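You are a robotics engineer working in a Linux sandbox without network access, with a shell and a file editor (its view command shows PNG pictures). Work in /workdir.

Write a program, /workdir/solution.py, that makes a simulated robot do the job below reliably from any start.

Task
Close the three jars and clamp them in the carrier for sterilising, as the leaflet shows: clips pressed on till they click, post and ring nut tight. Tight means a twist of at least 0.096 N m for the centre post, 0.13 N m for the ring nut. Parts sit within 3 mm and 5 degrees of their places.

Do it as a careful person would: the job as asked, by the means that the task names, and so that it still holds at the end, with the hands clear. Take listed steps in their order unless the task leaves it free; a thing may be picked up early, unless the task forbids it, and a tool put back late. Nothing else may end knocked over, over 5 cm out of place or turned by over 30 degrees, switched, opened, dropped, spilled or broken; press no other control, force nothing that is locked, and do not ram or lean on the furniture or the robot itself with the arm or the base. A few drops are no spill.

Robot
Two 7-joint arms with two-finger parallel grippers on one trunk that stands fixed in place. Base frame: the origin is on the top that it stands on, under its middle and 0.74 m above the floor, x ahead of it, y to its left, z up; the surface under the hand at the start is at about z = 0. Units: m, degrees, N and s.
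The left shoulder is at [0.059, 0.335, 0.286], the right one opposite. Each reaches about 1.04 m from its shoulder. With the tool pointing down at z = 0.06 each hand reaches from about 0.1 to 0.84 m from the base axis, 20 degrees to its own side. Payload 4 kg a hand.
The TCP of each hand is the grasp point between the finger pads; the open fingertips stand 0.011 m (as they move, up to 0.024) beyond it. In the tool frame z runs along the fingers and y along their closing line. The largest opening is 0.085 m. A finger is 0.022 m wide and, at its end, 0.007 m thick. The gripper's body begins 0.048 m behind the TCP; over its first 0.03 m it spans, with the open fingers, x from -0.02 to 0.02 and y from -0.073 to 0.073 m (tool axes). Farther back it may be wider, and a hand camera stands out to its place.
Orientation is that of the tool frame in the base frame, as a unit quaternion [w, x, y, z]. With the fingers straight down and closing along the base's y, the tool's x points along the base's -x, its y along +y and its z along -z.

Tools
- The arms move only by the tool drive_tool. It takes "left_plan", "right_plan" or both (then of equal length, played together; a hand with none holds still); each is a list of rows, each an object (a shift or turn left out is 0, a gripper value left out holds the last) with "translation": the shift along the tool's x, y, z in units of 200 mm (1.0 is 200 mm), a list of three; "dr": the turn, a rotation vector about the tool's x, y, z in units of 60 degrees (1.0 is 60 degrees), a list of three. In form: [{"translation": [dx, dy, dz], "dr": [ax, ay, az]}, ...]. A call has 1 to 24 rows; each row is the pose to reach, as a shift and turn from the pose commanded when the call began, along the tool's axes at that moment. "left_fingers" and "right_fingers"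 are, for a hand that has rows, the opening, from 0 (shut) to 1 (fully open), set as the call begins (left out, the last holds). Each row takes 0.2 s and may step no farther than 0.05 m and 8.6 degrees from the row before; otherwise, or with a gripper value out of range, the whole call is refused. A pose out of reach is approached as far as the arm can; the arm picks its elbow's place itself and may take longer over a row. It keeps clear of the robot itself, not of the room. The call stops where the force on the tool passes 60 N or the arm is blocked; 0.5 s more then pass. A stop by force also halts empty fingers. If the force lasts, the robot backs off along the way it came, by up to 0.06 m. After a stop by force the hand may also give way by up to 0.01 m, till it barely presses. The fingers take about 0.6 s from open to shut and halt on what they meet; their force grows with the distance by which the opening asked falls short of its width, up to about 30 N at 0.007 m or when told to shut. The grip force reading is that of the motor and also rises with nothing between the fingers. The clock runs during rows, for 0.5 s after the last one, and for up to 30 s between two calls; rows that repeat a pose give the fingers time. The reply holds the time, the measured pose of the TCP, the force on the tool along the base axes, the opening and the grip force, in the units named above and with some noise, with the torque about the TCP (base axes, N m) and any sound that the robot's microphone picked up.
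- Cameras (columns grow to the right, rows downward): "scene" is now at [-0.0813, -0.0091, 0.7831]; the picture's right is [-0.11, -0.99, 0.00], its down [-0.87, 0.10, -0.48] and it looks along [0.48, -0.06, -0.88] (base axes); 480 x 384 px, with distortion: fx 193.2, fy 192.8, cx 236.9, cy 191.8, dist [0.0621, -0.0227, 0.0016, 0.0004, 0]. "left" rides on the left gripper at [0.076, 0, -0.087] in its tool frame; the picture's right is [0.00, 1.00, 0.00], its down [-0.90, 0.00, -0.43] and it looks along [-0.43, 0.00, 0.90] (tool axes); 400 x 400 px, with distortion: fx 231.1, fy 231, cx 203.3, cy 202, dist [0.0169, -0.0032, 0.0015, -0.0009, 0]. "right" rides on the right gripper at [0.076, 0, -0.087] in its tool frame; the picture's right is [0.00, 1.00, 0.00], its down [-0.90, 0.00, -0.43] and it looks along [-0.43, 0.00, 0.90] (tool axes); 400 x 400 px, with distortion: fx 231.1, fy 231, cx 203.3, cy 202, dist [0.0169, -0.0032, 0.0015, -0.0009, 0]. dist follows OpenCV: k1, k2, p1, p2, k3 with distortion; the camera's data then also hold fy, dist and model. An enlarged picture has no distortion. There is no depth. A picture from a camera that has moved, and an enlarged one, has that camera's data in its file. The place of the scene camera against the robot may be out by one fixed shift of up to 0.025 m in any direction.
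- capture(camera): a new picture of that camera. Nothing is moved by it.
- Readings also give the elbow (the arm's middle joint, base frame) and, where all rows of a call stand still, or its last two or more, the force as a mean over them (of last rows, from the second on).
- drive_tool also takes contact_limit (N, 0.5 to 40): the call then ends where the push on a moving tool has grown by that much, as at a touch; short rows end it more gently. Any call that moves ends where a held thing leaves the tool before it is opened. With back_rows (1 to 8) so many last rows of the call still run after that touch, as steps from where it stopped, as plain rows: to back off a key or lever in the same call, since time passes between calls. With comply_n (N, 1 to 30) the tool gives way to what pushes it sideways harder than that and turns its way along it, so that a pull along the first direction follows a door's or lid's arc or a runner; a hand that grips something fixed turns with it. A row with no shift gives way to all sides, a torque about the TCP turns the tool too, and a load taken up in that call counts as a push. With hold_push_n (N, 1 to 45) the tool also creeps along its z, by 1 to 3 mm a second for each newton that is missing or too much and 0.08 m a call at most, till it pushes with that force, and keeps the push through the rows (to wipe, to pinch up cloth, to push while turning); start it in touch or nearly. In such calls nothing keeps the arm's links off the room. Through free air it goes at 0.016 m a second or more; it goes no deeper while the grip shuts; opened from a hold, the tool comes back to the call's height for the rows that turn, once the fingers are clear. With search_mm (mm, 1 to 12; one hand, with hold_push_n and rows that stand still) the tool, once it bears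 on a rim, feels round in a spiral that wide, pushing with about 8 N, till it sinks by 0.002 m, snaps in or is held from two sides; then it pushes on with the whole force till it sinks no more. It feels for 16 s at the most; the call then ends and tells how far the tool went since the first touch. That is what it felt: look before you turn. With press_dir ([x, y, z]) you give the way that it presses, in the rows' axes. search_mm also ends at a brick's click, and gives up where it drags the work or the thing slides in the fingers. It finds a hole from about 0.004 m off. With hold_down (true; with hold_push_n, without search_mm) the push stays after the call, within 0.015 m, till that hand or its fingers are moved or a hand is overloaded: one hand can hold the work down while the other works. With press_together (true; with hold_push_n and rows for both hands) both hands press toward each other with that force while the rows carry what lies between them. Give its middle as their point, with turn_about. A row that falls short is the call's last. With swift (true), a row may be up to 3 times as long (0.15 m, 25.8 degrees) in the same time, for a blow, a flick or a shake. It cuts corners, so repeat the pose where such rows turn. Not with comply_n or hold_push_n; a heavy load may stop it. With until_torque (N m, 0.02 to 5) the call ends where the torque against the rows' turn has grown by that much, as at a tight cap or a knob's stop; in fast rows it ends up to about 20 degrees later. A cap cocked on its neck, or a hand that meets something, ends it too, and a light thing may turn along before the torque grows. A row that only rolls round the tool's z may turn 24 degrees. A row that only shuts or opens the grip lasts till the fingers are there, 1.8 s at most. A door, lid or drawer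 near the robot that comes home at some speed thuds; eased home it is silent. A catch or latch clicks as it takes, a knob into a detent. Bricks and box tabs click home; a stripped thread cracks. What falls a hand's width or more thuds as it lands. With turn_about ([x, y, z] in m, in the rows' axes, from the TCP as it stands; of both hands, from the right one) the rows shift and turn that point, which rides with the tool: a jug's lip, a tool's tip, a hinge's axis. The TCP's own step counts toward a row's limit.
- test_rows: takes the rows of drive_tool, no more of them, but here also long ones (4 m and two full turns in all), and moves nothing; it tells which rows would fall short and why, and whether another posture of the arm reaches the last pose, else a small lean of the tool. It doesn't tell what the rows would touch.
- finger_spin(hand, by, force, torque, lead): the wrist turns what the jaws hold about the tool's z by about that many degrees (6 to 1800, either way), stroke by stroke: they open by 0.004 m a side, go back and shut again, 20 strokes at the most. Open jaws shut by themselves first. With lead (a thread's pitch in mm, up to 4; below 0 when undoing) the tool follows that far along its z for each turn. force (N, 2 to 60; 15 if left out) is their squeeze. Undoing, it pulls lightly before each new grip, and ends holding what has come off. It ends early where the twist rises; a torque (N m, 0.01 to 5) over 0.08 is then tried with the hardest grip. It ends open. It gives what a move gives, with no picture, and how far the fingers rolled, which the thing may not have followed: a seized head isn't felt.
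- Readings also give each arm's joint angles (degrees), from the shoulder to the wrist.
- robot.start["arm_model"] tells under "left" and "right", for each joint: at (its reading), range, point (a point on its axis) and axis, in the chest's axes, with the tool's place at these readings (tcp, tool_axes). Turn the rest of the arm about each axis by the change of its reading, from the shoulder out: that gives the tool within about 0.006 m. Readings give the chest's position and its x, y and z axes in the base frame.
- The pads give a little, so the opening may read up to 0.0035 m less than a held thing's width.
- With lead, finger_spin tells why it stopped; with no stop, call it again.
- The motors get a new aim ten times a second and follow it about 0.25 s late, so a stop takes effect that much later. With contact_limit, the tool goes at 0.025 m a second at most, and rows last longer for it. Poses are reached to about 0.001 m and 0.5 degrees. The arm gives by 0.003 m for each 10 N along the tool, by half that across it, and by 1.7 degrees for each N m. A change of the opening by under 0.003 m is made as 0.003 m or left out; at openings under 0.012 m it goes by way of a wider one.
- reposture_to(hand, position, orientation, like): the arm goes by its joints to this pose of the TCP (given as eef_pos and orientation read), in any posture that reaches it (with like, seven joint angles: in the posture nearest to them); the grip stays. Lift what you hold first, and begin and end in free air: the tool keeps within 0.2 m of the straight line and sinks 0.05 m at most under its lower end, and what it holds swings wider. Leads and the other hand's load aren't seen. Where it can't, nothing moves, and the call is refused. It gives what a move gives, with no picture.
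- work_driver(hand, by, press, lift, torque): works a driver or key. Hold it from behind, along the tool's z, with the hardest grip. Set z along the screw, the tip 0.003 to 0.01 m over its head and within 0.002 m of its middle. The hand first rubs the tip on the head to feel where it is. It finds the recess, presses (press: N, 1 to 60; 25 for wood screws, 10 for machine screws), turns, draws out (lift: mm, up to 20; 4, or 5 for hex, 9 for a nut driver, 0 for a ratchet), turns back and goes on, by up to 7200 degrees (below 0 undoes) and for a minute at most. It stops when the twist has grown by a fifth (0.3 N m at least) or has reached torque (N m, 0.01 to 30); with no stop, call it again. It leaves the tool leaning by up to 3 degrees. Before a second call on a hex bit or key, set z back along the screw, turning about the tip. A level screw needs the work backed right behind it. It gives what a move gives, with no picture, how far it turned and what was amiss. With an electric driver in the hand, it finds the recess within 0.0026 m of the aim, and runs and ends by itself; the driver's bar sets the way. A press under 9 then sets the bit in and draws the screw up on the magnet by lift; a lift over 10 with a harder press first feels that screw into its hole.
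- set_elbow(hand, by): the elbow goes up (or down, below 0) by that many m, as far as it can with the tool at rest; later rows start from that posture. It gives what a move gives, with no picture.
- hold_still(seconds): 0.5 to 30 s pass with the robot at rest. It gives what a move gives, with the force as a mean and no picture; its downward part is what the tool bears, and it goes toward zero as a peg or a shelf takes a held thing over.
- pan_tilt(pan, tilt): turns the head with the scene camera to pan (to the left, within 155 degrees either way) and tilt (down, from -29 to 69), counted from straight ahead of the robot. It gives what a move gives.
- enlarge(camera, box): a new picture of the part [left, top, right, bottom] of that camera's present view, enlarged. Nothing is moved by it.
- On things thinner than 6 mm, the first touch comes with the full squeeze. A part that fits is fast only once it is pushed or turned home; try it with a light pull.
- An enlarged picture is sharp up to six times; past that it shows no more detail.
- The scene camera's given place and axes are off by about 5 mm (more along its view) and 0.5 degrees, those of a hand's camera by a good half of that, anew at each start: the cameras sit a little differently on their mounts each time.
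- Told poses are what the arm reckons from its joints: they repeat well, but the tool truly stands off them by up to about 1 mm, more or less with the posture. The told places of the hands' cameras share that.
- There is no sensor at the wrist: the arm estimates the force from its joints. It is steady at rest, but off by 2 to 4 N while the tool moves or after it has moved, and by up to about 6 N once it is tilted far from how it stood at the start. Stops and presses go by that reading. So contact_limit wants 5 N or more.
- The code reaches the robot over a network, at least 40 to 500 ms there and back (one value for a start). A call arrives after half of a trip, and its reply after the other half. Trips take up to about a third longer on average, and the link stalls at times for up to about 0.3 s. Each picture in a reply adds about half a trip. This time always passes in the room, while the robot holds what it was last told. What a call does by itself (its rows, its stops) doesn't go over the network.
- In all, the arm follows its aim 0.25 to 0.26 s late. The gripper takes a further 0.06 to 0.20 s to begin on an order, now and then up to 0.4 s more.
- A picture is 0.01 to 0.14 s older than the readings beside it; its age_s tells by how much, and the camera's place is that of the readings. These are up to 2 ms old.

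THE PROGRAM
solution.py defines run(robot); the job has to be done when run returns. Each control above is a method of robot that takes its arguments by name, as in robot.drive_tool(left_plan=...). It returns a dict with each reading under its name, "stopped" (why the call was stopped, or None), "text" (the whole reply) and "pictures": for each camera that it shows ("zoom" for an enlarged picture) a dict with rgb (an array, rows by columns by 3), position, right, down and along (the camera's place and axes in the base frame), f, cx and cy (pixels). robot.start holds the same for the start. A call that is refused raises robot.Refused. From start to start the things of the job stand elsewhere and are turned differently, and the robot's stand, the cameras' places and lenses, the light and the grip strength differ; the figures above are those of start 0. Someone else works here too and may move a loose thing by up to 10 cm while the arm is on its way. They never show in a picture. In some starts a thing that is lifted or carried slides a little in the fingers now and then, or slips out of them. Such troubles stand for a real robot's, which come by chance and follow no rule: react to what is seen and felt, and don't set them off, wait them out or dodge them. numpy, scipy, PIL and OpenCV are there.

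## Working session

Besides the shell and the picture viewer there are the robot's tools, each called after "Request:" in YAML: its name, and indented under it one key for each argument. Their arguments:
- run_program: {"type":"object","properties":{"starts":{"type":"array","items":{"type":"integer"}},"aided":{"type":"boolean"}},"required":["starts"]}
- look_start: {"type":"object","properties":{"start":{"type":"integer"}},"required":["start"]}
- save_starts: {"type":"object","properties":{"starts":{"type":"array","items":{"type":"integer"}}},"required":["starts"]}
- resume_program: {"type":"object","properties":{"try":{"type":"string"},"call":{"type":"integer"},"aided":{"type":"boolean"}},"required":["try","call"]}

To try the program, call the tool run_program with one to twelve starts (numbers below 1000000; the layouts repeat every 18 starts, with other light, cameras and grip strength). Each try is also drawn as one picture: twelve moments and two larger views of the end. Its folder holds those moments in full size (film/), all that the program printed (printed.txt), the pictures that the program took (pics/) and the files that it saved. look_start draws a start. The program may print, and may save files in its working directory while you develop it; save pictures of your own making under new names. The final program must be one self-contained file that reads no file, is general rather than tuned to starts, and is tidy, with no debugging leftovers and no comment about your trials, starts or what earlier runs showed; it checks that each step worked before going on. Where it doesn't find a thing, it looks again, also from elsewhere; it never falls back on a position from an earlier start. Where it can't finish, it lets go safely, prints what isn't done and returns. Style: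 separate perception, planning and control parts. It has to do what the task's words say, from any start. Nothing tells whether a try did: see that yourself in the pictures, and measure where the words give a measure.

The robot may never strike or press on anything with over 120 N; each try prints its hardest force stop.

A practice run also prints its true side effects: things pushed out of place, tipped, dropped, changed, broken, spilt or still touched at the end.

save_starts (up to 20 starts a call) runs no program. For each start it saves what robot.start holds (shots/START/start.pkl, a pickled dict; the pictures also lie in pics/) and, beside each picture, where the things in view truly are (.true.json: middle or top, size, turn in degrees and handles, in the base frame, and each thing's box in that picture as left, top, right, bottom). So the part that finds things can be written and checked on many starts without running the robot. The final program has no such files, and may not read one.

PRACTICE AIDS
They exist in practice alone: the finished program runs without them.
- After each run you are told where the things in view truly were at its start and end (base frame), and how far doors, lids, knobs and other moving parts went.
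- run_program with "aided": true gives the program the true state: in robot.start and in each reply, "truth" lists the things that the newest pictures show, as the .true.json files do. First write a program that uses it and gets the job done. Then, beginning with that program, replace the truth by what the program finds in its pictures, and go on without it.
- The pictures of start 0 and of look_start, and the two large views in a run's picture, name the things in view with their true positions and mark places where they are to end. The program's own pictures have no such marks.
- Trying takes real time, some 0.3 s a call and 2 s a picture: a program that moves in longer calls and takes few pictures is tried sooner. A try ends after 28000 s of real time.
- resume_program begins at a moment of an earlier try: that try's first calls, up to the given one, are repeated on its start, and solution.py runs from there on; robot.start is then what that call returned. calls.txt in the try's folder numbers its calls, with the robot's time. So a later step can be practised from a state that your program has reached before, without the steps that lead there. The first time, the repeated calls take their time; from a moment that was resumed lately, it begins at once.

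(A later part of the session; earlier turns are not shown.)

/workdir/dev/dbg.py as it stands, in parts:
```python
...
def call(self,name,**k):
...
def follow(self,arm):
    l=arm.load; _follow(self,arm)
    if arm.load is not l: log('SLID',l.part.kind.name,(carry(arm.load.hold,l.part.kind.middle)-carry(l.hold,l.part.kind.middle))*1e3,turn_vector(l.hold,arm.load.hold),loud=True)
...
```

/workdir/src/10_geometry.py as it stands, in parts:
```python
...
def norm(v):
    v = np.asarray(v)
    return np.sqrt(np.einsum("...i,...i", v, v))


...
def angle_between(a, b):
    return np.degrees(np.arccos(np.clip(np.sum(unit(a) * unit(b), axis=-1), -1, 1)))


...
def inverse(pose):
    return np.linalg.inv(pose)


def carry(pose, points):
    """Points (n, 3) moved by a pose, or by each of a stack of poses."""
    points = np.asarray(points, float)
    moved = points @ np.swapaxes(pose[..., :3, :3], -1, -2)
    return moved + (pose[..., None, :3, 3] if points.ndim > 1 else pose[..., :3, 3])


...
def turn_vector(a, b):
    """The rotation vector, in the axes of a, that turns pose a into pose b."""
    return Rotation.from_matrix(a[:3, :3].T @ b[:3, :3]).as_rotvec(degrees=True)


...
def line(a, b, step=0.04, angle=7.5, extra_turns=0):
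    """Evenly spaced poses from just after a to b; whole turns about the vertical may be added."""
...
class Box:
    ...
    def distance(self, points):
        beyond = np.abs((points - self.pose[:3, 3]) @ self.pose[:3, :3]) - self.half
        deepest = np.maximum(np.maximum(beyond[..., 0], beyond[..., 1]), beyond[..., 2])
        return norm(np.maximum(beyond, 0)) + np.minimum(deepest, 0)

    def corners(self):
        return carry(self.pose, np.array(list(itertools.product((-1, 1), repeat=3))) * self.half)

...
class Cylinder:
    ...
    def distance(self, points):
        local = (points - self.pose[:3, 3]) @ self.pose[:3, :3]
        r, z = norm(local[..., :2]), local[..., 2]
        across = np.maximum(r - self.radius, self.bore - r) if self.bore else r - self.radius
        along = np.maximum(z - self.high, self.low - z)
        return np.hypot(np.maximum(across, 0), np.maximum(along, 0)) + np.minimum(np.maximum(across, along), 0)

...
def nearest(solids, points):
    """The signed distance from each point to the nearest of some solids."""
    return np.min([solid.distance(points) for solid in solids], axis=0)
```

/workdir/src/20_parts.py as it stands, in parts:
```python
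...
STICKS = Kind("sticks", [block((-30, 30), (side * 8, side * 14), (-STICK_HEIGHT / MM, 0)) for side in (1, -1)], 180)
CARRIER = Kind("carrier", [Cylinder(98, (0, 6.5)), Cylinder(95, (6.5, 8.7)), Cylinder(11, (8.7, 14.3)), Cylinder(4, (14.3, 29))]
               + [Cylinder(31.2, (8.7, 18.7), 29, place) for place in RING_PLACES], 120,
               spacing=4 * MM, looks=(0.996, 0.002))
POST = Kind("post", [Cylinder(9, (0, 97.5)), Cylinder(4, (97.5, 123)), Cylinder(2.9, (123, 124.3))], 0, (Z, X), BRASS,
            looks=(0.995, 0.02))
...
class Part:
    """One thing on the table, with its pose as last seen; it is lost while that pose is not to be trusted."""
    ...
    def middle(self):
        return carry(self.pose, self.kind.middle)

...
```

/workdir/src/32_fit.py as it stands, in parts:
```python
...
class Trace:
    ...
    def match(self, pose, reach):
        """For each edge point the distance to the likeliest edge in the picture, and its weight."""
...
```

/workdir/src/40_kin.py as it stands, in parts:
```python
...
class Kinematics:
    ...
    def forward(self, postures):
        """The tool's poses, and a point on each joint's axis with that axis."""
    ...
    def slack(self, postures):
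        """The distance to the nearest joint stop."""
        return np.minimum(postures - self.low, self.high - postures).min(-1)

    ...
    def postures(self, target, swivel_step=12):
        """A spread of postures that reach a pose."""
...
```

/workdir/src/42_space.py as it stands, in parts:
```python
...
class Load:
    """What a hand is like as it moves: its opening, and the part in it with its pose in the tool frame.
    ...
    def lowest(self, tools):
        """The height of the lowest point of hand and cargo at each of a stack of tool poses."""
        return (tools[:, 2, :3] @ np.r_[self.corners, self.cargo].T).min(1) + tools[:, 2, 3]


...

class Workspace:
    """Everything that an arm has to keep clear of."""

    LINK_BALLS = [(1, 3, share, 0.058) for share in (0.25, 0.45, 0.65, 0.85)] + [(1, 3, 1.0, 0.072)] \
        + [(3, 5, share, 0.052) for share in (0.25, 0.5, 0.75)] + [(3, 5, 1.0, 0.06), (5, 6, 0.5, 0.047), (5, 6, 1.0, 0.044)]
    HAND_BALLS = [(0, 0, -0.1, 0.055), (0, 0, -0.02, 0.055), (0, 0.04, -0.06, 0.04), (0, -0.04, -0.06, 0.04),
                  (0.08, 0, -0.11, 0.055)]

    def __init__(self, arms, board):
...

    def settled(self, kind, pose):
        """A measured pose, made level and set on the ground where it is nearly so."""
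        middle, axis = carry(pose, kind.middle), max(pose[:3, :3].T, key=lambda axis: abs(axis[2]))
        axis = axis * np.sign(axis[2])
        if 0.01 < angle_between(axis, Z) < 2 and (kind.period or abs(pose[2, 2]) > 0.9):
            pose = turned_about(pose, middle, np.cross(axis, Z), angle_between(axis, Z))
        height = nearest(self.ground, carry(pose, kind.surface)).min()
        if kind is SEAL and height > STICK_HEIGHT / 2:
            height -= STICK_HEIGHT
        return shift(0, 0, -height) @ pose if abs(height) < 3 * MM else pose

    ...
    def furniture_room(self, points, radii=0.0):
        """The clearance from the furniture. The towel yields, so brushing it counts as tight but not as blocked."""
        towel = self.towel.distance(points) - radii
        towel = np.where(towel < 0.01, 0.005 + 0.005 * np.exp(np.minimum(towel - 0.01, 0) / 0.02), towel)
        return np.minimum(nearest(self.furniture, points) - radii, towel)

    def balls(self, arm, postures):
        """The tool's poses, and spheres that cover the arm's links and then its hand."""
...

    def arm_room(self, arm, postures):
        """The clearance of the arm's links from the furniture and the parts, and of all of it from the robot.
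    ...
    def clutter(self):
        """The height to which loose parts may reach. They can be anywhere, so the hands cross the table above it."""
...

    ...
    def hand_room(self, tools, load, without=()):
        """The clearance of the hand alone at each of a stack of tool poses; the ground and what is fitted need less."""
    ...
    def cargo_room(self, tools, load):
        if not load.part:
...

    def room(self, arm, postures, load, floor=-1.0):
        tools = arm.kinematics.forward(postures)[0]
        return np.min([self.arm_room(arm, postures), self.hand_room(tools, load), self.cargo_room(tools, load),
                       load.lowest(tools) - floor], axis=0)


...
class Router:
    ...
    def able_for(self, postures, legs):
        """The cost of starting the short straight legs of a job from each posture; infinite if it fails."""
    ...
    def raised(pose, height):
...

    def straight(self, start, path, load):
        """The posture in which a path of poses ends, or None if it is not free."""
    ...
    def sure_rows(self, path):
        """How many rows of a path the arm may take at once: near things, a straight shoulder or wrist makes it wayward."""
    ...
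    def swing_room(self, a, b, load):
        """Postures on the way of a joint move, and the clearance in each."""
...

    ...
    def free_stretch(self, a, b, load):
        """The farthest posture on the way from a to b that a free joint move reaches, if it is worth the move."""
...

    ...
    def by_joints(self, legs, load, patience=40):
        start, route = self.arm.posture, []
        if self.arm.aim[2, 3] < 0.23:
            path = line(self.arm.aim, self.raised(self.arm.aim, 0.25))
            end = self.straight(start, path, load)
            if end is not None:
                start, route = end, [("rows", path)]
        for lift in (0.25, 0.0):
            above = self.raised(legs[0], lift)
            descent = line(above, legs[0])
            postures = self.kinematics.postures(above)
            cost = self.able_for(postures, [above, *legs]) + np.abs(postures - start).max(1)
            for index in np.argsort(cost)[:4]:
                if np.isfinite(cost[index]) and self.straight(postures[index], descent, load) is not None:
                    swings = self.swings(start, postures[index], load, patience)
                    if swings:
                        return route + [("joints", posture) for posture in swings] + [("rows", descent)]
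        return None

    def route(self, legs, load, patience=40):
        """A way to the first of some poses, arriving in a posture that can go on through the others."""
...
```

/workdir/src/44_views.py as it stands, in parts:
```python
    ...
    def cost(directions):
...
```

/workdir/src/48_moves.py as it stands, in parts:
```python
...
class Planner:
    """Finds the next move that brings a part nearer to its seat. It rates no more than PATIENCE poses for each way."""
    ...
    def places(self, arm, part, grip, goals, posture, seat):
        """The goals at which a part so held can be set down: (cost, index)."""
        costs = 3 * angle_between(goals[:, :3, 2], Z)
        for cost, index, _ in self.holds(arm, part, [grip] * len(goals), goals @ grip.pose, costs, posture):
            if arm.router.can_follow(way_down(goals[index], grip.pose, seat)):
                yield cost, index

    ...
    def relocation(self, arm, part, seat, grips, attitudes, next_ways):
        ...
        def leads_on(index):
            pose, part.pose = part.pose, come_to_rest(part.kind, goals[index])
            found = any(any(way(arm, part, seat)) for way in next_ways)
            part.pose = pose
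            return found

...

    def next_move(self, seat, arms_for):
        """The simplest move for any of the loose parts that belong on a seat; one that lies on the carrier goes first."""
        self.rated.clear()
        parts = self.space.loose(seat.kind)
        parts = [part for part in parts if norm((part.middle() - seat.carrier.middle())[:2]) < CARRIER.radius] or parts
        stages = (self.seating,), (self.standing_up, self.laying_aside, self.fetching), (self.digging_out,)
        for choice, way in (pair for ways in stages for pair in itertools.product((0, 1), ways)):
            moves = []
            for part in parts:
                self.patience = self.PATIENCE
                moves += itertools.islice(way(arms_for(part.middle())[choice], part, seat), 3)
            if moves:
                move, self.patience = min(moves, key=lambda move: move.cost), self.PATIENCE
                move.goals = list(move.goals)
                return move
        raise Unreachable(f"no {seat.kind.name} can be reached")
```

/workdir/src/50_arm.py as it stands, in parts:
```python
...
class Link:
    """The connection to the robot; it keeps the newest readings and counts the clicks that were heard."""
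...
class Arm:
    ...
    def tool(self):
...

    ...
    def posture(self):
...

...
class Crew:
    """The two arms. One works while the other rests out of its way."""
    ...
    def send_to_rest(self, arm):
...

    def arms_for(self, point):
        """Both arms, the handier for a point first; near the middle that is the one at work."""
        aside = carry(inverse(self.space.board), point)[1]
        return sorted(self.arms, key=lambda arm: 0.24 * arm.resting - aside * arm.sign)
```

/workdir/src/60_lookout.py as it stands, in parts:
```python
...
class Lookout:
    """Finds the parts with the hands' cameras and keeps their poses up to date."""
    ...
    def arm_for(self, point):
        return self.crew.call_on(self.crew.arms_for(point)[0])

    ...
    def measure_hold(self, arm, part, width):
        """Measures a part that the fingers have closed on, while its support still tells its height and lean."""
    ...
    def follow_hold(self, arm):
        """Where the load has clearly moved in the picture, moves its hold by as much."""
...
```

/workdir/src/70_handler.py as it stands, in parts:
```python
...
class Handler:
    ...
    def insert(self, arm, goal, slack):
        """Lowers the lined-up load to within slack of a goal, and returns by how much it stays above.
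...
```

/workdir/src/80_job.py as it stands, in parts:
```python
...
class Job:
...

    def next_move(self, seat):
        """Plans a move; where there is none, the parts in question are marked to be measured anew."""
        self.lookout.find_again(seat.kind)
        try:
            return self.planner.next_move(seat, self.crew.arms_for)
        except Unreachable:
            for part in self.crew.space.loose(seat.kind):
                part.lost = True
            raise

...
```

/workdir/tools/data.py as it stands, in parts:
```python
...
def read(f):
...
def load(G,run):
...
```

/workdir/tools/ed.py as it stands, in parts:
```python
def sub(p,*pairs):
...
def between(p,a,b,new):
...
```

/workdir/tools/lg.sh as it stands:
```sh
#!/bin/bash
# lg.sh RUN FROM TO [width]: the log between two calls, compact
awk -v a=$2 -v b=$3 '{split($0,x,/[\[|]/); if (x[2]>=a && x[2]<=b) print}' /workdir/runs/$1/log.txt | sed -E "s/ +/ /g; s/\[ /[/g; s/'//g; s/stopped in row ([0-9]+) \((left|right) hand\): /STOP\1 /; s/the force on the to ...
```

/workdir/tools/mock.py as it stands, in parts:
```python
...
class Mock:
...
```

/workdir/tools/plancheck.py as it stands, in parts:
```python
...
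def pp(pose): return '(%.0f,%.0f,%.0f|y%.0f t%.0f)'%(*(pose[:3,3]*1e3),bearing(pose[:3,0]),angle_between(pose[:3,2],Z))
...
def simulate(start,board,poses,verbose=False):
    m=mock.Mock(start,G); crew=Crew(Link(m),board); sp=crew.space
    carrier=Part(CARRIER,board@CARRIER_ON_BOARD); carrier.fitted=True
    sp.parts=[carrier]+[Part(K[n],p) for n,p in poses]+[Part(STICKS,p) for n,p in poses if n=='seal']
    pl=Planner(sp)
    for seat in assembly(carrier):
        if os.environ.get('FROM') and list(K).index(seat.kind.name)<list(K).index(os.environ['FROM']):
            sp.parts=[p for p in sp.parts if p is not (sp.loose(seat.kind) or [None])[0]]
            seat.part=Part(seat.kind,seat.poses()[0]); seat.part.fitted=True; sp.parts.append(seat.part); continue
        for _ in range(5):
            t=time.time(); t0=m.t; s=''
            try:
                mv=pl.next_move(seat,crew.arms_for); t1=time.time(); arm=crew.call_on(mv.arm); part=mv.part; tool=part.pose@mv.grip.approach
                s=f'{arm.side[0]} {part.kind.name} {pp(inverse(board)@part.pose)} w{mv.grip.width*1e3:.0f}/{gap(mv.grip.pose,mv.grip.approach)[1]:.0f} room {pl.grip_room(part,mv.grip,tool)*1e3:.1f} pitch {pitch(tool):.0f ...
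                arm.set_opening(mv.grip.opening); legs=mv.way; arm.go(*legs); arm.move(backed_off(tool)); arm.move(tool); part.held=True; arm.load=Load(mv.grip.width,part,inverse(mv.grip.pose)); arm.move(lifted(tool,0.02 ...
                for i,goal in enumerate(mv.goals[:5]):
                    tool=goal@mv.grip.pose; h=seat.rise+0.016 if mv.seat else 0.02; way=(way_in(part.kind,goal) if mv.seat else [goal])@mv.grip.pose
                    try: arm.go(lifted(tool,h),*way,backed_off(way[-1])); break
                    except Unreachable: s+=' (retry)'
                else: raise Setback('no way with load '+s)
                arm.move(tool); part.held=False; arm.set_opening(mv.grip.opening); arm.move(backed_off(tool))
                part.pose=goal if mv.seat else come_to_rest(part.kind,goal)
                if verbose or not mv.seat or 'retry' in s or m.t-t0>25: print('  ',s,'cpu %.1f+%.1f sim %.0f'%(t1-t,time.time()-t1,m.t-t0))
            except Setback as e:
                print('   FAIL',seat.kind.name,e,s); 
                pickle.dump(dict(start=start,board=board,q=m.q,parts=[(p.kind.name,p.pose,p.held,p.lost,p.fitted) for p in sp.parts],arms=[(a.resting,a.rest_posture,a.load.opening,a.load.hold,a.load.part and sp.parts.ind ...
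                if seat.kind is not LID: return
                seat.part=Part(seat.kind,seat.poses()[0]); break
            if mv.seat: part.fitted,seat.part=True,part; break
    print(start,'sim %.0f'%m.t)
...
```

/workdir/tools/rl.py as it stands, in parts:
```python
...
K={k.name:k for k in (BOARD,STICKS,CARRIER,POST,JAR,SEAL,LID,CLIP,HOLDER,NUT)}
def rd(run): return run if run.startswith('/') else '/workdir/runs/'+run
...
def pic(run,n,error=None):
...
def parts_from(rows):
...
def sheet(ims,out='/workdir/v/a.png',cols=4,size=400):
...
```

```bash
cd /workdir && export OMP_NUM_THREADS=1 && cat >> tools/pc2.py <<'E'
def failed(name):
    S=pickle.load(open(f'/tmp/fail_{name}.pkl','rb')); m=mock.Mock(S['start'],G); crew=Crew(Link(m),S['board']); sp=crew.space
    KK={**K,'carrier':CARRIER,'sticks':STICKS}
    for n,pose,*flags in S['parts']:
        p=Part(KK[n],pose); p.held,p.lost,p.fitted=flags; sp.parts.append(p)
    m.q=S['q']; m.aim={h:m.k[h].forward(m.q[h][None])[0][0] for h in m.k}; crew.arms[0].link.call('hold_still',seconds=0.5)
    for a,(r,rp,o,hold,i) in zip(crew.arms,S['arms']):
        a.aim=a.tool; a.resting,a.rest_posture=r,rp; a.load=Load(o,None if i is None else sp.parts[i],hold)
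    side,legs,k=S['last']; return crew,sp,[a for a in crew.arms if a.side==side][0],legs,k
def rooms(sp,arm,q,load):
    _,c,r=sp.balls(arm,q[None]); c=c[0]; n=len(sp.LINK_BALLS); out=[]; tool=arm.kinematics.forward(q[None])[0]
    for i,s in enumerate(sp.furniture): d=s.distance(c[:n])-r[:n]; out.append((d.min(),'f%d/b%d'%(i,d.argmin())))
    d=nearest(sp.columns,c[7:])-r[7:]; out.append((d.min(),'col/b%d'%(7+d.argmin())))
    d=sp.towel.distance(c[:n])-r[:n]; out.append((max(d.min(),0.005),'towel'))
    o=[a for a in sp.arms if a is not arm][0]; d=norm(c[:,None]-sp.balls(o,(o.rest_posture if arm.resting else o.posture)[None])[1][0])-r-r[:,None]-0.02; out.append((d.min(),'other b%d-%d'%np.unravel_index(d.argmin(),d.shape)))
    d=norm(c[n:,None]-c[None,:4])-r[:4]-r[n:,None]; out.append((d.min(),'own'))
    out+=[(sp.hand_room(tool,load)[0],'hand'),(sp.cargo_room(tool,load)[0],'cargo'),(load.lowest(tool)[0]-sp.clutter(),'floor')]
    return ' '.join('%s:%.0f'%(w,d*1e3) for d,w in sorted(out)[:3])+' slack %.0f'%arm.kinematics.slack(q)
E
cat > /tmp/f1.py <<'E'
import sys; sys.path.insert(0,'/workdir/tools')
from pc2 import *
crew,sp,arm,legs,k=failed(sys.argv[1]); R=arm.router
print(arm.side,k,'at',pp(arm.aim),arm.posture,rooms(sp,arm,arm.posture,arm.load),'other',[ (a.resting,a.posture) for a in crew.arms if a is not arm]); print([pp(l) for l in legs])
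path=line(arm.aim,R.raised(arm.aim,0.25)); tr,able=arm.kinematics.follow(arm.posture[None],path); print('rise',able,[rooms(sp,arm,q,arm.load) for q in tr[0][1::2]])
for lift in (0.25,0):
    above=R.raised(legs[0],lift); P=arm.kinematics.postures(above); cost=R.able_for(P,[above,*legs])+np.abs(P-arm.posture).max(1)
    print(lift,len(P),'able',np.isfinite(cost).sum())
    for i in np.argsort(cost)[:4]:
        if np.isfinite(cost[i]):
            t=time.time(); print('  ',P[i].round(),rooms(sp,arm,P[i],arm.load),'desc',R.straight(P[i],line(above,legs[0]),arm.load) is not None)
E
python /tmp/f1.py 3_clip; python /tmp/f1.py 5_clip; cat /tmp/pcB.txt
```

```text
right {} at (243,-616,299|y-180 t180) [ 67.6 -54.1  63.6 103.7  47.9 102.5 175.4] towel:5 hand:12 f3/b8:31 slack -0 other [(True, array([ -6.3,  11.1, -10.4,  90.1,   2. ,  79.2,  25.9]))]
['(437,-402,85|y54 t159)', '(437,-402,74|y54 t159)', '(427,-415,32|y54 t159)', '(427,-415,62|y54 t159)']
rise [ True] []
0.25 52 able 27
   [ 46.  36.  72.  95. -14.  78.  81.] hand:30 f3/b10:89 f4/b0:135 slack 39 desc True
   [ 49.  43.  84.  95. -22.  81.  91.] hand:30 f3/b10:89 f4/b0:144 slack 36 desc True
   [40. 30. 57. 95. -5. 76. 71.] hand:30 f3/b10:89 f4/b0:125 slack 41 desc True
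   [ 50.  51.  94.  95. -30.  86. 100.] hand:30 f3/b10:89 towel:149 slack 31 desc True
0 59 able 32
   [ 39.  49.  59. 107. -26.  55.  84.] floor:5 hand:30 f3/b10:89 slack 38 desc True
   [ 31.  43.  45. 107. -13.  51.  71.] floor:5 hand:30 f3/b10:89 slack 38 desc True
   [ 43.  56.  71. 107. -37.  61.  94.] floor:5 hand:30 f3/b10:89 slack 38 desc True
   [ 21.  39.  29. 106.   0.  50.  57.] floor:5 hand:30 f3/b10:89 slack 39 desc True
right {'patience': 600} at (219,135,77|y180 t137) [ 72.   57.5 -39.9  93.9  72.1  83.8  33.4] floor:-13 f1/b6:20 hand:30 slack 33 other [(True, array([-19.5,   4.6, -14.5,  97.7,   1.1,  77.8,  34.8]))]
['(485,-315,440|y-0 t180)']
rise [ True] ['f1/b6:10 hand:30 other b8-0:38 slack 29', 'f1/b6:1 hand:30 other b8-1:44 slack 24']
0.25 44 able 13
   [ 12.  16.  15.  64.  -4. 101.   2.] hand:30 f4/b0:41 f3/b0:56 slack 16 desc True
   [ 28.  18.  40.  64. -12. 102.   9.] hand:30 f4/b0:50 f3/b0:66 slack 15 desc True
   [ 38.  21.  60.  65. -19. 104.  16.] hand:30 f4/b0:59 f3/b8:68 slack 13 desc True
   [ 44.  26.  76.  65. -26. 107.  22.] hand:30 f4/b0:67 f3/b8:68 slack 10 desc True
0 44 able 13
   [ 12.  16.  15.  64.  -4. 101.   2.] hand:30 f4/b0:41 f3/b0:56 slack 16 desc True
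   [ 28.  18.  40.  64. -12. 102.   9.] hand:30 f4/b0:50 f3/b0:66 slack 15 desc True
   [ 38.  21.  60.  65. -19. 104.  16.] hand:30 f4/b0:59 f3/b8:68 slack 13 desc True
   [ 44.  26.  76.  65. -26. 107.  22.] hand:30 f4/b0:67 f3/b8:68 slack 10 desc True
   r clip (45,-307,18|y-39 t89) w68/0 room 3.8 pitch 1->0 DOWN (34,-178,17|y54 t90) cost 615 cpu 43.2+0.9 sim 27
   r clip (34,-178,17|y54 t90) w68/0 room 3.5 pitch 35->55 DOWN (-115,100,10|y-60 t0) cost 361 cpu 2.2+2.0 sim 29
   r clip (-71,-342,20|y-14 t108) w4/0 room 6.7 pitch 43->43 DOWN (-69,152,29|y86 t108) cost 748 cpu 11.3+1.1 sim 24
   FAIL clip there is no free way for the right arm 
```

```bash
cd /workdir && export OMP_NUM_THREADS=1 && cat > /tmp/f2.py <<'E'
import sys; sys.path.insert(0,'/workdir/tools')
from pc2 import *
crew,sp,arm,legs,k=failed(sys.argv[1]); R=arm.router
q=arm.posture; print('elbow',arm.kinematics.forward(q[None])[1][0][[3,5]]*1e3,'post',sp.furniture[4].corners().min(0),sp.furniture[4].corners().max(0))
rng=np.random.default_rng(0); n=0
for i in range(200):
    r=R.free_stretch(q,np.clip(q+rng.normal(0,50,7),arm.kinematics.low+10,arm.kinematics.high-10),arm.load)
    if r is not None:
        n+=1
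        if n<12: print((r-q).round(),pp(arm.kinematics.forward(r[None])[0][0]),rooms(sp,arm,r,arm.load))
print(n)
goal=np.array([12.,16,15,64,-4,101,2]); P,room=R.swing_room(q,goal,arm.load); print([rooms(sp,arm,p,arm.load).split()[0] for p in P[::2]])
E
python /tmp/f2.py 5_clip
```

```text
elbow [[175.5   3.3 515.6]
 [ 13.  170.4 304.5]] post [ 0.1 -0.5  0. ] [ 0.2 -0.4  1. ]
[  6.  -6.  31.   5. -26.  17.  62.] (298,-81,200|y-144 t105) f1/b4:21 hand:30 col/b8:65 slack 16
[-62. -37. -27. -16.  21.  23.  -6.] (533,-170,612|y66 t107) hand:30 f4/b0:39 f3/b0:55 slack 10
[-67. -70.  25.  41.  -8. -54.  44.] (445,-338,331|y140 t129) hand:30 f5/b4:45 f4/b0:54 slack 10
[-16.  -9.   8. -20.   5.  -7.   1.] (467,199,234|y131 t131) other b15-12:27 hand:30 f4/b0:101 slack 40
[ -3. -19.  26.  -7.   2. -20. -12.] (415,202,261|y128 t126) other b13-13:26 hand:30 f1/b4:54 slack 53
[ -5. -45.  31. -50.  -7.  -6. -32.] (458,64,788|y89 t105) hand:30 f10/b8:31 f1/b7:57 slack 39
[-64. -29. -24.  29. -33. -31. -80.] (258,-96,147|y49 t174) hand:26 f4/b0:39 f3/b0:55 slack 22
[-18. -28. 100.  -3. -66. -21.  22.] (539,-373,304|y52 t148) hand:30 f4/b0:78 f3/b0:94 slack 54
[-27. -10.  11.  -3.   7.  -4.  15.] (527,18,187|y160 t126) hand:30 floor:84 f4/b0:90 slack 37
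[  6. -11.  71.  -9. -34.   6.  -1.] (453,-125,284|y67 t111) f1/b4:21 hand:30 other b8-13:78 slack 28
[-3. -1. -7. -4.  9.  2. -4.] (228,200,122|y169 t136) f1/b6:28 other b8-0:29 col/b15:30 slack 31
32
['floor:-13', 'floor:14', 'hand:30', 'hand:20', 'hand:30', 'hand:30', 'hand:30', 'hand:30', 'hand:30', 'hand:30', 'hand:30', 'hand:30', 'hand:30', 'hand:30']
```

```bash
cd /workdir && export OMP_NUM_THREADS=1 && cat > /tmp/f3.py <<'E'
import sys; sys.path.insert(0,'/workdir/tools')
from pc2 import *
crew,sp,arm,legs,k=failed(sys.argv[1]); R=arm.router
r=R.route(legs,arm.load,600); print([(h,w.shape) for h,w in r] if r else r)
if r[0][0]=='rows':
    path=r[0][1]; tr=np.r_[arm.posture[None],arm.kinematics.follow(arm.posture[None],path)[0][0]]
    print(sp.arm_room(arm,tr)*1e3, R.sure_rows(path), sp.room(arm,tr,arm.load)*1e3)
E
python /tmp/f3.py 5_clip
```

```text
[('rows', (5, 4, 4)), ('joints', (7,)), ('rows', (1, 4, 4))]
[19.7 14.4  9.6  5.1  1.2 -2. ] 0 [19.7 14.4  9.6  5.1  1.2 -2. ]
```

```bash
cd /workdir && cat > /tmp/e3.py <<'E'
import sys,re,glob; sys.path.insert(0,'/workdir/tools')
from ed import *
p='src/42_space.py'
sub(p,'''class Workspace:''','''def softened(room):
    """The clearance from something that is better avoided, but need not be: it gets tight, but never blocked."""
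    return np.where(room < 0.01, 0.005 + 0.005 * np.exp(np.minimum(room - 0.01, 0) / 0.02), room)


class Workspace:''',
'''        """The clearance from the furniture. The towel yields, so brushing it counts as tight but not as blocked."""
        towel = self.towel.distance(points) - radii
        towel = np.where(towel < 0.01, 0.005 + 0.005 * np.exp(np.minimum(towel - 0.01, 0) / 0.02), towel)
        return np.minimum(nearest(self.furniture, points) - radii, towel)
''','''        return np.minimum(nearest(self.furniture, points) - radii, softened(self.towel.distance(points) - radii))
''','load.lowest(tools) - floor]','softened(load.lowest(tools) - floor)]',
'''    def settled(self''','''    def aside(self, arm, points):
        """How far points lie from the middle of the board towards an arm's own side."""
        return arm.sign * carry(inverse(self.board), points)[..., 1]

    def arms_for(self, point, busy=None):
        """Both arms, the handier for a point first; near the middle that is the one at work."""
        return sorted(self.arms, key=lambda arm: 0.24 * (arm is not busy if busy else arm.resting) - self.aside(arm, point))

    def settled(self''',
'''        if self.arm.aim[2, 3] < 0.23:
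            path = line(self.arm.aim, self.raised(self.arm.aim, 0.25))
            end = self.straight(start, path, load)
            if end is not None:
                start, route = end, [("rows", path)]
''','''        for height in (height for height in (0.25, 0.2, 0.15, 0.1) if height > self.arm.aim[2, 3] + 0.015):
            path = line(self.arm.aim, self.raised(self.arm.aim, height))
            end = self.straight(start, path, load)
            if end is not None and self.space.room(self.arm, end[None], load)[0] > self.SWING_MARGIN:
                start, route = end, [("rows", path)]
                break
''')
between('src/50_arm.py','\n    def arms_for(',None,'\n\n')
sub('src/60_lookout.py','self.crew.arms_for','self.space.arms_for')
sub('src/80_job.py','self.planner.next_move(seat, self.crew.arms_for)','self.planner.next_move(seat)')
p='src/48_moves.py'
sub(p,'def next_move(self, seat, arms_for):','def next_move(self, seat):','way(arms_for(part','way(self.space.arms_for(part',
'costs = 3 * angle_between(goals[:, :3, 2], Z)','costs = 3 * angle_between(goals[:, :3, 2], Z) + 1500 * np.maximum(0, -self.space.aside(arm, goals[:, :3, 3]))',
'''            found = any(any(way(arm, part, seat)) for way in next_ways)''','''            found = any(any(way(self.space.arms_for(part.middle(), arm)[0], part, seat)) for way in next_ways)''')
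for f in glob.glob('tools/*.py')+['/tmp/n9.py','/tmp/s4.py']:
    s=open(f).read(); t=s.replace(',crew.arms_for)',')').replace('crew.arms_for','crew.space.arms_for')
    if t!=s: open(f,'w').write(t)
sub('tools/plancheck.py',"    pl=Planner(sp)\n","    pl=Planner(sp); crew.send_to_rest(crew.arms[1])\n")
E
python /tmp/e3.py; ./build.sh; tail -5 src/50_arm.py | cat -A | cut -c1-60; export OMP_NUM_THREADS=1 FROM=clip; (python tools/plancheck.py 18 19 20 21 2>&1 | cut -c1-170 > /tmp/pcA.txt) & (python tools/plancheck.py 23 24 25 26 2>&1 | cut -c1-170 > /tmp/pcB.txt); wait; cat /tmp/pcA.txt /tmp/pcB.txt | sed 's/room //; s/pitch //; s/cost /c/'
```

```text
                self.send_to_rest(other)$
        arm.resting = False$
        return arm$
$
$
   r clip (-153,-311,18|y121 t90) w68/0 4.7 55->35 DOWN (0,-190,10|y-90 t0) c261 cpu 3.8+1.7 sim 35
   r clip (68,-261,17|y82 t89) w14/0 3.6 1->0 DOWN (-20,-188,17|y84 t90) c491 cpu 20.2+0.2 sim 13
   r clip (-20,-188,17|y84 t90) w68/0 3.5 45->45 DOWN (0,-270,10|y-30 t0) c287 cpu 3.4+0.2 sim 17
   r clip (-72,-267,17|y-70 t89) w68/0 3.1 21->20 DOWN (8,-208,17|y-156 t90) c572 cpu 23.4+0.2 sim 14
   r clip (8,-208,17|y-156 t90) w68/0 3.5 45->45 DOWN (0,-270,10|y-60 t0) c403 cpu 3.0+0.5 sim 22
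   r nut (-180,48,15|y88 t91) w28/0 7.0 19->53 DOWN (5,-261,15|y-30 t22) c369 cpu 7.0+0.5 sim 15
0 sim 204
   r clip (60,-353,18|y165 t91) w68/0 4.5 46->45 DOWN (0,190,10|y90 t0) c588 cpu 3.5+1.6 sim 34
   r clip (-34,-232,18|y14 t89) w14/0 4.5 28->28 DOWN (-20,-268,17|y84 t90) c523 cpu 17.6+0.3 sim 18
   r clip (-20,-268,17|y84 t90) w68/0 3.5 45->45 DOWN (0,-270,10|y-30 t0) c273 cpu 3.1+1.1 sim 22
   r clip (-102,-320,17|y4 t89) w4/0 3.4 46->46 DOWN (-120,152,17|y84 t89) c990 cpu 16.7+2.2 sim 26
   l clip (-120,152,17|y84 t90) w68/0 3.5 35->55 DOWN (-100,150,10|y-30 t0) c271 cpu 3.4+1.6 sim 31
   l nut (-107,9,28|y151 t106) w28/0 5.9 20->19 DOWN (110,167,27|y-156 t106) c716 cpu 10.3+0.5 sim 16
   l nut (110,167,27|y-156 t106) w28/0 8.6 31->53 DOWN (-91,155,15|y-60 t22) c379 cpu 9.0+0.4 sim 19
1 sim 253
   r clip (-53,-261,17|y-172 t90) w68/0 3.6 45->45 DOWN (0,-270,10|y0 t0) c307 cpu 3.2+0.8 sim 29
   r clip (99,-349,17|y84 t91) w4/33 7.0 21->15 DOWN (2,-170,17|y-6 t90) c871 cpu 70.1+0.2 sim 14
   r clip (2,-170,17|y-6 t90) w14/0 3.5 15->15 DOWN (-16,-178,17|y54 t90) c514 cpu 17.5+1.7 sim 41
   r clip (-16,-178,17|y54 t90) w68/0 3.5 35->55 DOWN (0,-270,10|y0 t0) c400 cpu 2.8+0.2 sim 16
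   r clip (-135,-351,25|y-108 t117) w4/33 9.2 27->45 DOWN (2,-250,17|y-6 t90) c887 cpu 34.6+0.2 sim 16
   r clip (2,-250,17|y-6 t90) w14/0 3.4 28->28 DOWN (-20,-268,17|y84 t90) c545 cpu 24.1+0.2 sim 14
   r clip (-20,-268,17|y84 t90) w68/0 3.5 45->45 DOWN (0,-270,10|y-30 t0) c278 cpu 2.7+1.1 sim 22
   r nut (-125,130,27|y38 t106) w28/0 13.1 1->1 DOWN (-21,-175,27|y54 t106) c418 cpu 11.3+0.4 sim 15
   r nut (-21,-175,27|y54 t106) w28/0 8.6 31->53 DOWN (-5,-261,15|y30 t22) c399 cpu 6.3+1.2 sim 33
   r nut (0,-270,10|y30 t0) w6/0 21.0 0->0 SEAT (40,0,139|y135 t0) c115 cpu 0.6+1.0 sim 28
2 sim 300
   r clip (68,-302,18|y-36 t89) w68/0 4.4 21->20 DOWN (8,-208,17|y-156 t90) c545 cpu 36.7+0.3 sim 20
   r clip (8,-208,17|y-156 t90) w68/0 3.5 45->45 DOWN (0,-270,10|y-60 t0) c399 cpu 3.3+1.3 sim 29
   r clip (-91,-278,17|y-88 t88) w4/0 3.0 17->15 DOWN (8,-208,17|y-156 t90) c700 cpu 40.1+0.3 sim 17
   r clip (8,-208,17|y-156 t90) w68/0 3.5 45->45 DOWN (0,-270,10|y-60 t0) c376 cpu 2.9+0.4 sim 21
   r clip (-53,-342,28|y-38 t118) w4/0 12.3 34->34 DOWN (-98,168,37|y1 t118) c1015 cpu 19.5+0.3 sim 19
   l clip (-99,170,17|y-2 t90) w68/0 3.5 35->55 DOWN (-115,100,10|y-30 t0) c264 cpu 2.8+1.7 sim 26
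   l nut (-141,33,30|y-90 t121) w28/0 12.9 16->1 DOWN (-92,110,27|y-66 t106) c383 cpu 9.5+0.1 sim 11
   l nut (-92,110,27|y-66 t106) w28/0 5.1 33->53 DOWN (-110,109,15|y-30 t22) c461 cpu 3.4+0.2 sim 17
3 sim 255
   r clip (45,-307,18|y-39 t89) w68/0 3.8 1->0 DOWN (34,-178,17|y54 t90) c647 cpu 28.5+1.1 sim 24
   r clip (34,-178,17|y54 t90) w68/0 3.5 35->55 DOWN (50,-270,10|y-30 t0) c361 cpu 2.5+0.3 sim 19
   r clip (-71,-342,20|y-14 t108) w4/0 6.7 43->43 DOWN (-69,152,29|y86 t108) c946 cpu 10.0+2.2 sim 21
   l clip (-70,152,17|y85 t90) w68/0 3.5 35->55 DOWN (-115,100,10|y-60 t0) c291 cpu 2.6+1.3 sim 30
   FAIL clip no clip can be reached 
   r clip (-47,-296,17|y93 t89) w68/0 3.5 44->45 DOWN (50,190,10|y120 t0) c667 cpu 4.6+2.3 sim 42
   r clip (36,-355,16|y-90 t90) w14/0 3.8 20->20 DOWN (8,-288,22|y-156 t90) c482 cpu 13.4+0.3 sim 19
   r clip (8,-288,17|y-156 t90) w68/0 3.5 45->45 DOWN (0,-270,10|y-30 t0) c333 cpu 2.6+0.8 sim 25
   l clip (-128,-322,17|y-126 t88) w14/0 3.6 29->28 DOWN (-2,170,17|y174 t90) c556 cpu 12.7+2.9 sim 28
   l clip (-2,170,17|y174 t90) w18/0 3.5 45->45 DOWN (-100,150,10|y-90 t0) c317 cpu 3.5+0.3 sim 19
   l nut (-114,9,10|y90 t0) w6/0 6.3 25->25 DOWN (0,190,10|y60 t0) c169 cpu 1.5+0.2 sim 12
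6 sim 226
   r clip (-0,-290,10|y90 t1) w18/0 22.1 35->35 DOWN (50,-190,10|y60 t0) c122 cpu 2.9+0.3 sim 18
   r clip (67,-305,17|y-169 t90) w68/0 3.2 45->45 DOWN (50,-270,10|y-30 t0) c298 cpu 3.0+0.6 sim 22
   r clip (-50,-342,25|y-32 t116) w4/0 11.0 35->35 DOWN (-68,152,35|y89 t116) c1001 cpu 19.0+0.5 sim 20
   l clip (-70,151,17|y87 t90) w68/0 3.5 35->55 DOWN (0,190,10|y-60 t0) c297 cpu 2.6+0.6 sim 30
   l nut (-174,121,13|y69 t91) w28/0 2.9 19->53 DOWN (-106,105,15|y-60 t22) c504 cpu 3.3+0.8 sim 23
7 sim 196
   r clip (100,-355,18|y165 t90) w18/0 4.6 0->0 DOWN (8,-208,17|y-156 t90) c604 cpu 21.9+0.3 sim 18
   r clip (8,-208,17|y-156 t90) w18/0 3.5 45->45 DOWN (0,-190,10|y-60 t0) c401 cpu 3.6+2.5 sim 45
   r clip (-25,-298,18|y19 t89) w4/0 4.1 1->0 DOWN (-16,-178,17|y54 t90) c683 cpu 15.6+0.3 sim 16
   r clip (-62,-372,18|y-176 t91) w68/0 4.7 56->35 DOWN (50,-270,10|y-30 t0) c280 cpu 4.0+6.3 sim 40
   r clip (-16,-178,17|y54 t90) w68/0 3.5 35->55 DOWN (0,-270,10|y30 t0) c388 cpu 2.5+1.5 sim 34
   r clip (0,-270,10|y30 t0) w18/0 14.7 0->0 SEAT (68,-49,82|y90 t0) c162 cpu 0.2+1.0 sim 26
   r nut (-170,50,14|y152 t89) w28/0 2.7 24->53 DOWN (5,-261,15|y-30 t22) c515 cpu 3.6+1.5 sim 22
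8 sim 268
```

```bash
cd /workdir; grep -h END runs/021*/log.txt; export OMP_NUM_THREADS=1; cat > /tmp/h1.py <<'E'
import sys; sys.path.insert(0,'/workdir/tools')
from rl import *
class A: pass
run='022_start14'
import re
n=[int(m.group(1)) for m in re.finditer(r'\[(\d+)\|\d+s\]   fit held_post',open(rd(run)+'/log.txt').read())]; n=sorted(set(n)); print(n)
lk=Lookout.__new__(Lookout); lk.space=A(); lk.space.parts=[]
first=pickle.load(open(f'{rd(run)}/p/fit{n[0]}_held_post.pkl','rb')); part=Part(POST,first['guess']); 
arm=A(); p=pic(run,n[0]); arm.tool=p.tool; arm.shoot=lambda *a:p
lk.measure_hold(arm,part,0.018); print(pp(arm.load.hold),arm.load.clarity)
for k in n[1:]:
    p=pic(run,k); arm.tool=p.tool; part.pose=arm.tool@arm.load.hold; t=time.time(); lk.follow_hold(arm); print(k,pp(arm.load.hold),'%.1fs'%(time.time()-t))
E
python /tmp/h1.py
cat > /tmp/h2.py <<'E'
import sys,re; sys.path.insert(0,'/workdir/tools')
from rl import *
class A: pass
for run in sys.argv[1:]:
    lk=Lookout.__new__(Lookout); lk.space=A(); arm=A(); out=[]
    for l in open(rd(run)+'/log.txt'):
        m=re.match(r'\[(\d+)\|\d+s\]   fit held_(\w+)',l)
        if m and (not out or out[-1][0]!=int(m.group(1))): out.append([int(m.group(1)),m.group(2),False])
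        if '] measure_hold' in l: out[-1][2]=True
    s=''
    for n,name,new in out:
        d=pickle.load(open(f'{rd(run)}/p/fit{n}_held_{name}.pkl','rb')); lk.space.parts=parts_from(d['parts']); p=pic(run,n); arm.tool=p.tool; arm.shoot=lambda *a:p
        if new: part=Part(K[name],d['guess']); lk.measure_hold(arm,part,0.018); s+=' |'+name; continue
        part.pose=arm.tool@arm.load.hold; l=arm.load; lk.follow_hold(arm)
        s+='.' if arm.load is l else ' SLID%d%s%s'%(n,(carry(arm.load.hold,part.kind.middle)-carry(l.hold,part.kind.middle))*1e3,turn_vector(l.hold,arm.load.hold))
    print(run,s)
E
python /tmp/h2.py 021_start11 021_start4 & python /tmp/h2.py 021_start14 021_start9; wait; grep -h SLID runs/021_start14/log.txt
```

```text
[1094|2064s] END real 70 min cpu 4 min rss 375 MB
[1280|2726s] END real 72 min cpu 8 min rss 375 MB
[893|2036s] END real 54 min cpu 15 min rss 407 MB
    self.make(persist(self.next_move, seat, tries=self.DEAD_ENDS), seat)
[1821|4415s] END real 182 min cpu 6 min rss 373 MB
[14, 17, 20, 24, 53, 56, 107, 110, 113, 117]
(-0.9,-0.1,94.0|y164.9 t180.0) 1.1240245973599614
17 (-2.8,-0.0,115.8|y164.9 t179.8) 0.6s
20 (-2.8,-0.0,115.8|y164.9 t179.8) 0.1s
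24 (-2.8,-0.0,115.8|y164.9 t179.8) 0.1s
53 (-2.1,1.0,114.9|y164.9 t179.1) 0.1s
56 (-2.1,1.0,114.9|y164.9 t179.1) 0.1s
107 (-8.9,-0.6,118.5|y164.9 t173.8) 0.6s
110 (-8.9,-0.6,118.5|y164.9 t173.8) 0.6s
113 (-8.9,-0.6,118.5|y164.9 t173.8) 0.6s
117 (-8.9,-0.6,118.5|y164.9 t173.8) 0.6s
021_start11  |post... |jar... |jar... |jar.. |jar.. |jar... |seal... |seal... |seal... |lid... |lid... |lid... |clip.. |clip... |clip. SLID657[ 0.  -0.1 -1.2][ 2.5 -0.2 -0. ] |clip.. |clip... |clip.. |clip.. |clip... |holder... |nut.. |nut..... |nut...
021_start4  |post... |jar... |jar... |jar... |seal... |seal...
021_start14  |post SLID283[-1.8  0.1 17.7][-0.2  0.8 -0. ].. SLID319[-2.   0.   3.1][ 0.7  1.  -0. ]. |post... |jar... |jar. |jar... |jar... |seal... |seal... |seal... |lid... |lid... |lid... |clip.. |clip... |clip. SLID745[-1.   0.1  3.1][-3.5 -0.3  0.3] |clip... |clip.. |clip... |clip.. |clip... |holder... |nut.. |nut.. |nut.. |nut.. |nut.. |nut.. |nut.. |nut.. |nut.. |nut.. |nut.. |nut..
021_start9  |post |post... |jar... |jar... |jar... |seal... |seal... |seal... |lid..... |lid... |lid... |lid... |clip. |clip.. |clip... |clip.. |clip... |clip. SLID756[1.1 0.1 2.2][4.9 0.3 0.1] |clip.. |clip... |holder. SLID840[-0.3  0.1  0.9][ 0.3 -0.1 -2.4]. |nut.. |nut... SLID1005[ 1.   0.  -0.7][-0.2  0.2  0.1]. |nut..... |nut..... |nut..... |nut... SLID1445[ 2.5  0.1 -2.4][ 0.1  0.5 -0.3]. |nut... SLID1595[ 3.2 -0.   2.5][-0.2 -0.9  0.1]. |nut...
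[745|1672s] SLID clip [-1.   0.1  3.1] [-3.5 -0.3  0.2]
```

```bash
cd /workdir && export OMP_NUM_THREADS=1; cat > /tmp/h3.py <<'E'
import sys; sys.path.insert(0,'/workdir/tools')
from rl import *
ims=[]
for run,ns in (('022_start14',(14,17,20,24)),('021_start14',(280,283,286,290))):
    for n in ns:
        try: p=pic(run,n)
        except Exception: continue
        t=[t for t in p.truth if t['name'].endswith('post')][0]; print(run,n,carry(inverse(p.tool),np.array(t['centre']))*1e3+(0,0,62.2),t['tilt'] if 'tilt' in t else '',t['foot_top_z'])
        if n in (14,17,280,283): ims.append(p)
sheet(ims,size=380)
E
python /tmp/h3.py; tools/lg.sh 022_start14 14 28 150 | grep -E "drive|lower|fit"
```

```text
022_start14 14 [ 0.7  0.  94.1] 0 [0.01, 0.135]
022_start14 17 [  2.1   0.5 108.8] 1 [0.02, 0.145]
022_start14 20 [  1.9  -0.1 108.8] 1 [0.039, 0.164]
022_start14 24 [  1.3  -0.2 109.5] 0 [0.03, 0.155]
021_start14 280 [ 1.5  0.5 95.1] 0 [0.01, 0.135]
021_start14 283 [  0.2   0.7 110.9] 0 [0.019, 0.144]
021_start14 286 [  0.8  -0.3 112.8] 0 [0.038, 0.162]
021_start14 290 [  0.5   0.4 113.2] 0 [0.03, 0.155]
[14|24s] fit post 0.64/175 c1.08 (256.4,14.5,9.9|y1.1 t0.0) d [0.6 -0.2 -0.1] 0.0 TRUE(255,15,72|y-90 t0 z10-135)
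[14|24s] fit held_post 0.76/162 c1.14 (256.7,14.1,6.0|y1.1 t2.2) d [2.6 -0.6 -3.9] 2.2 TRUE(255,15,72|y-90 t0 z10-135)
[15|27s] . drive l 4 [255.8 15.1 128.8] F [-0.1, 0.6, -2.6] Mz 0.13 o 0.0173 g 36.7 
[17|28s] fit held_post 0.57/168 c0.33 (256.9,14.5,31.7|y1.1 t2.2) d [0. 0. 0.] 0.1 TRUE(254,16,83|y-89 t1 z20-145)
[17|28s] fit held_post 0.55/183 c0.50 (253.2,15.4,25.0|y1.2 t8.0) d [2.5 -0.5 -7.2] 5.9 TRUE(254,16,83|y-89 t1 z20-145)
[18|32s] . drive l 10 [403.9 -55.6 149.1] F [0.2, 0.1, -1.2] Mz 0.09 o 0.0173 g 36.8 
[20|34s] fit held_post 0.48/168 c0.29 (404.7,-54.7,50.7|y44.5 t2.1) d [0. -0. 0.] 0.0 TRUE(402,-56,102|y-46 t1 z39-164)
[20|34s] fit held_post 0.50/163 c0.50 (400.9,-56.3,46.5|y44.7 t8.1) d [2.1 1.1 -4.8] 6.0 TRUE(402,-56,102|y-46 t1 z39-164)
[21|34s] fit carrier 0.55/610 c0.79 (404.7,-55.0,10.6|y60.0 t0.0) d [0.2 0.3 0.6] 0.3 TRUE(405,-55,25|y-90 t0 z10-39)
[22|37s] . drive l 3 [405.9 -54.2 139.3] F [1.3, 2.3, 2.7] Mz 0.18 o 0.0173 g 36.9 
[24|38s] fit held_post 0.45/168 c0.28 (407.2,-53.9,41.4|y44.6 t2.1) d [0. 0. 0.] 0.1 TRUE(405,-55,92|y-45 t0 z30-155)
[24|38s] fit held_post 0.47/175 c0.30 (408.6,-53.0,39.5|y44.6 t1.7) d [1.1 0.7 -1.9] 0.4 TRUE(405,-55,92|y-45 t0 z30-155)
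[25|40s] . drive l 2 [405.8 -54.2 139.3] F [2.5, 3.7, 5.9] Mz 0.17 o 0.0173 g 36.6 
[26|42s] . drive l 9 {cl: 6.0} [405.8 -54.2 139.3] F [-0.7, 1.5, 1.2] Mz 0.15 o 0.0173 g 36.9 [STOP3 touch]
[26|42s] lower 20.4 mm above cpu 0.0
[27|43s] . drive l 2 [405.9 -54.3 139.3] F [0.2, 3.0, 2.2] Mz 0.17 o 0.0173 g 37.3 
[28|45s] . drive l 9 {cl: 6.0} [405.9 -54.2 139.3] F [-0.7, 1.3, -1.5] Mz 0.18 o 0.0173 g 36.3 [STOP3 touch]
[28|45s] lower 20.4 mm above cpu 0.0
```

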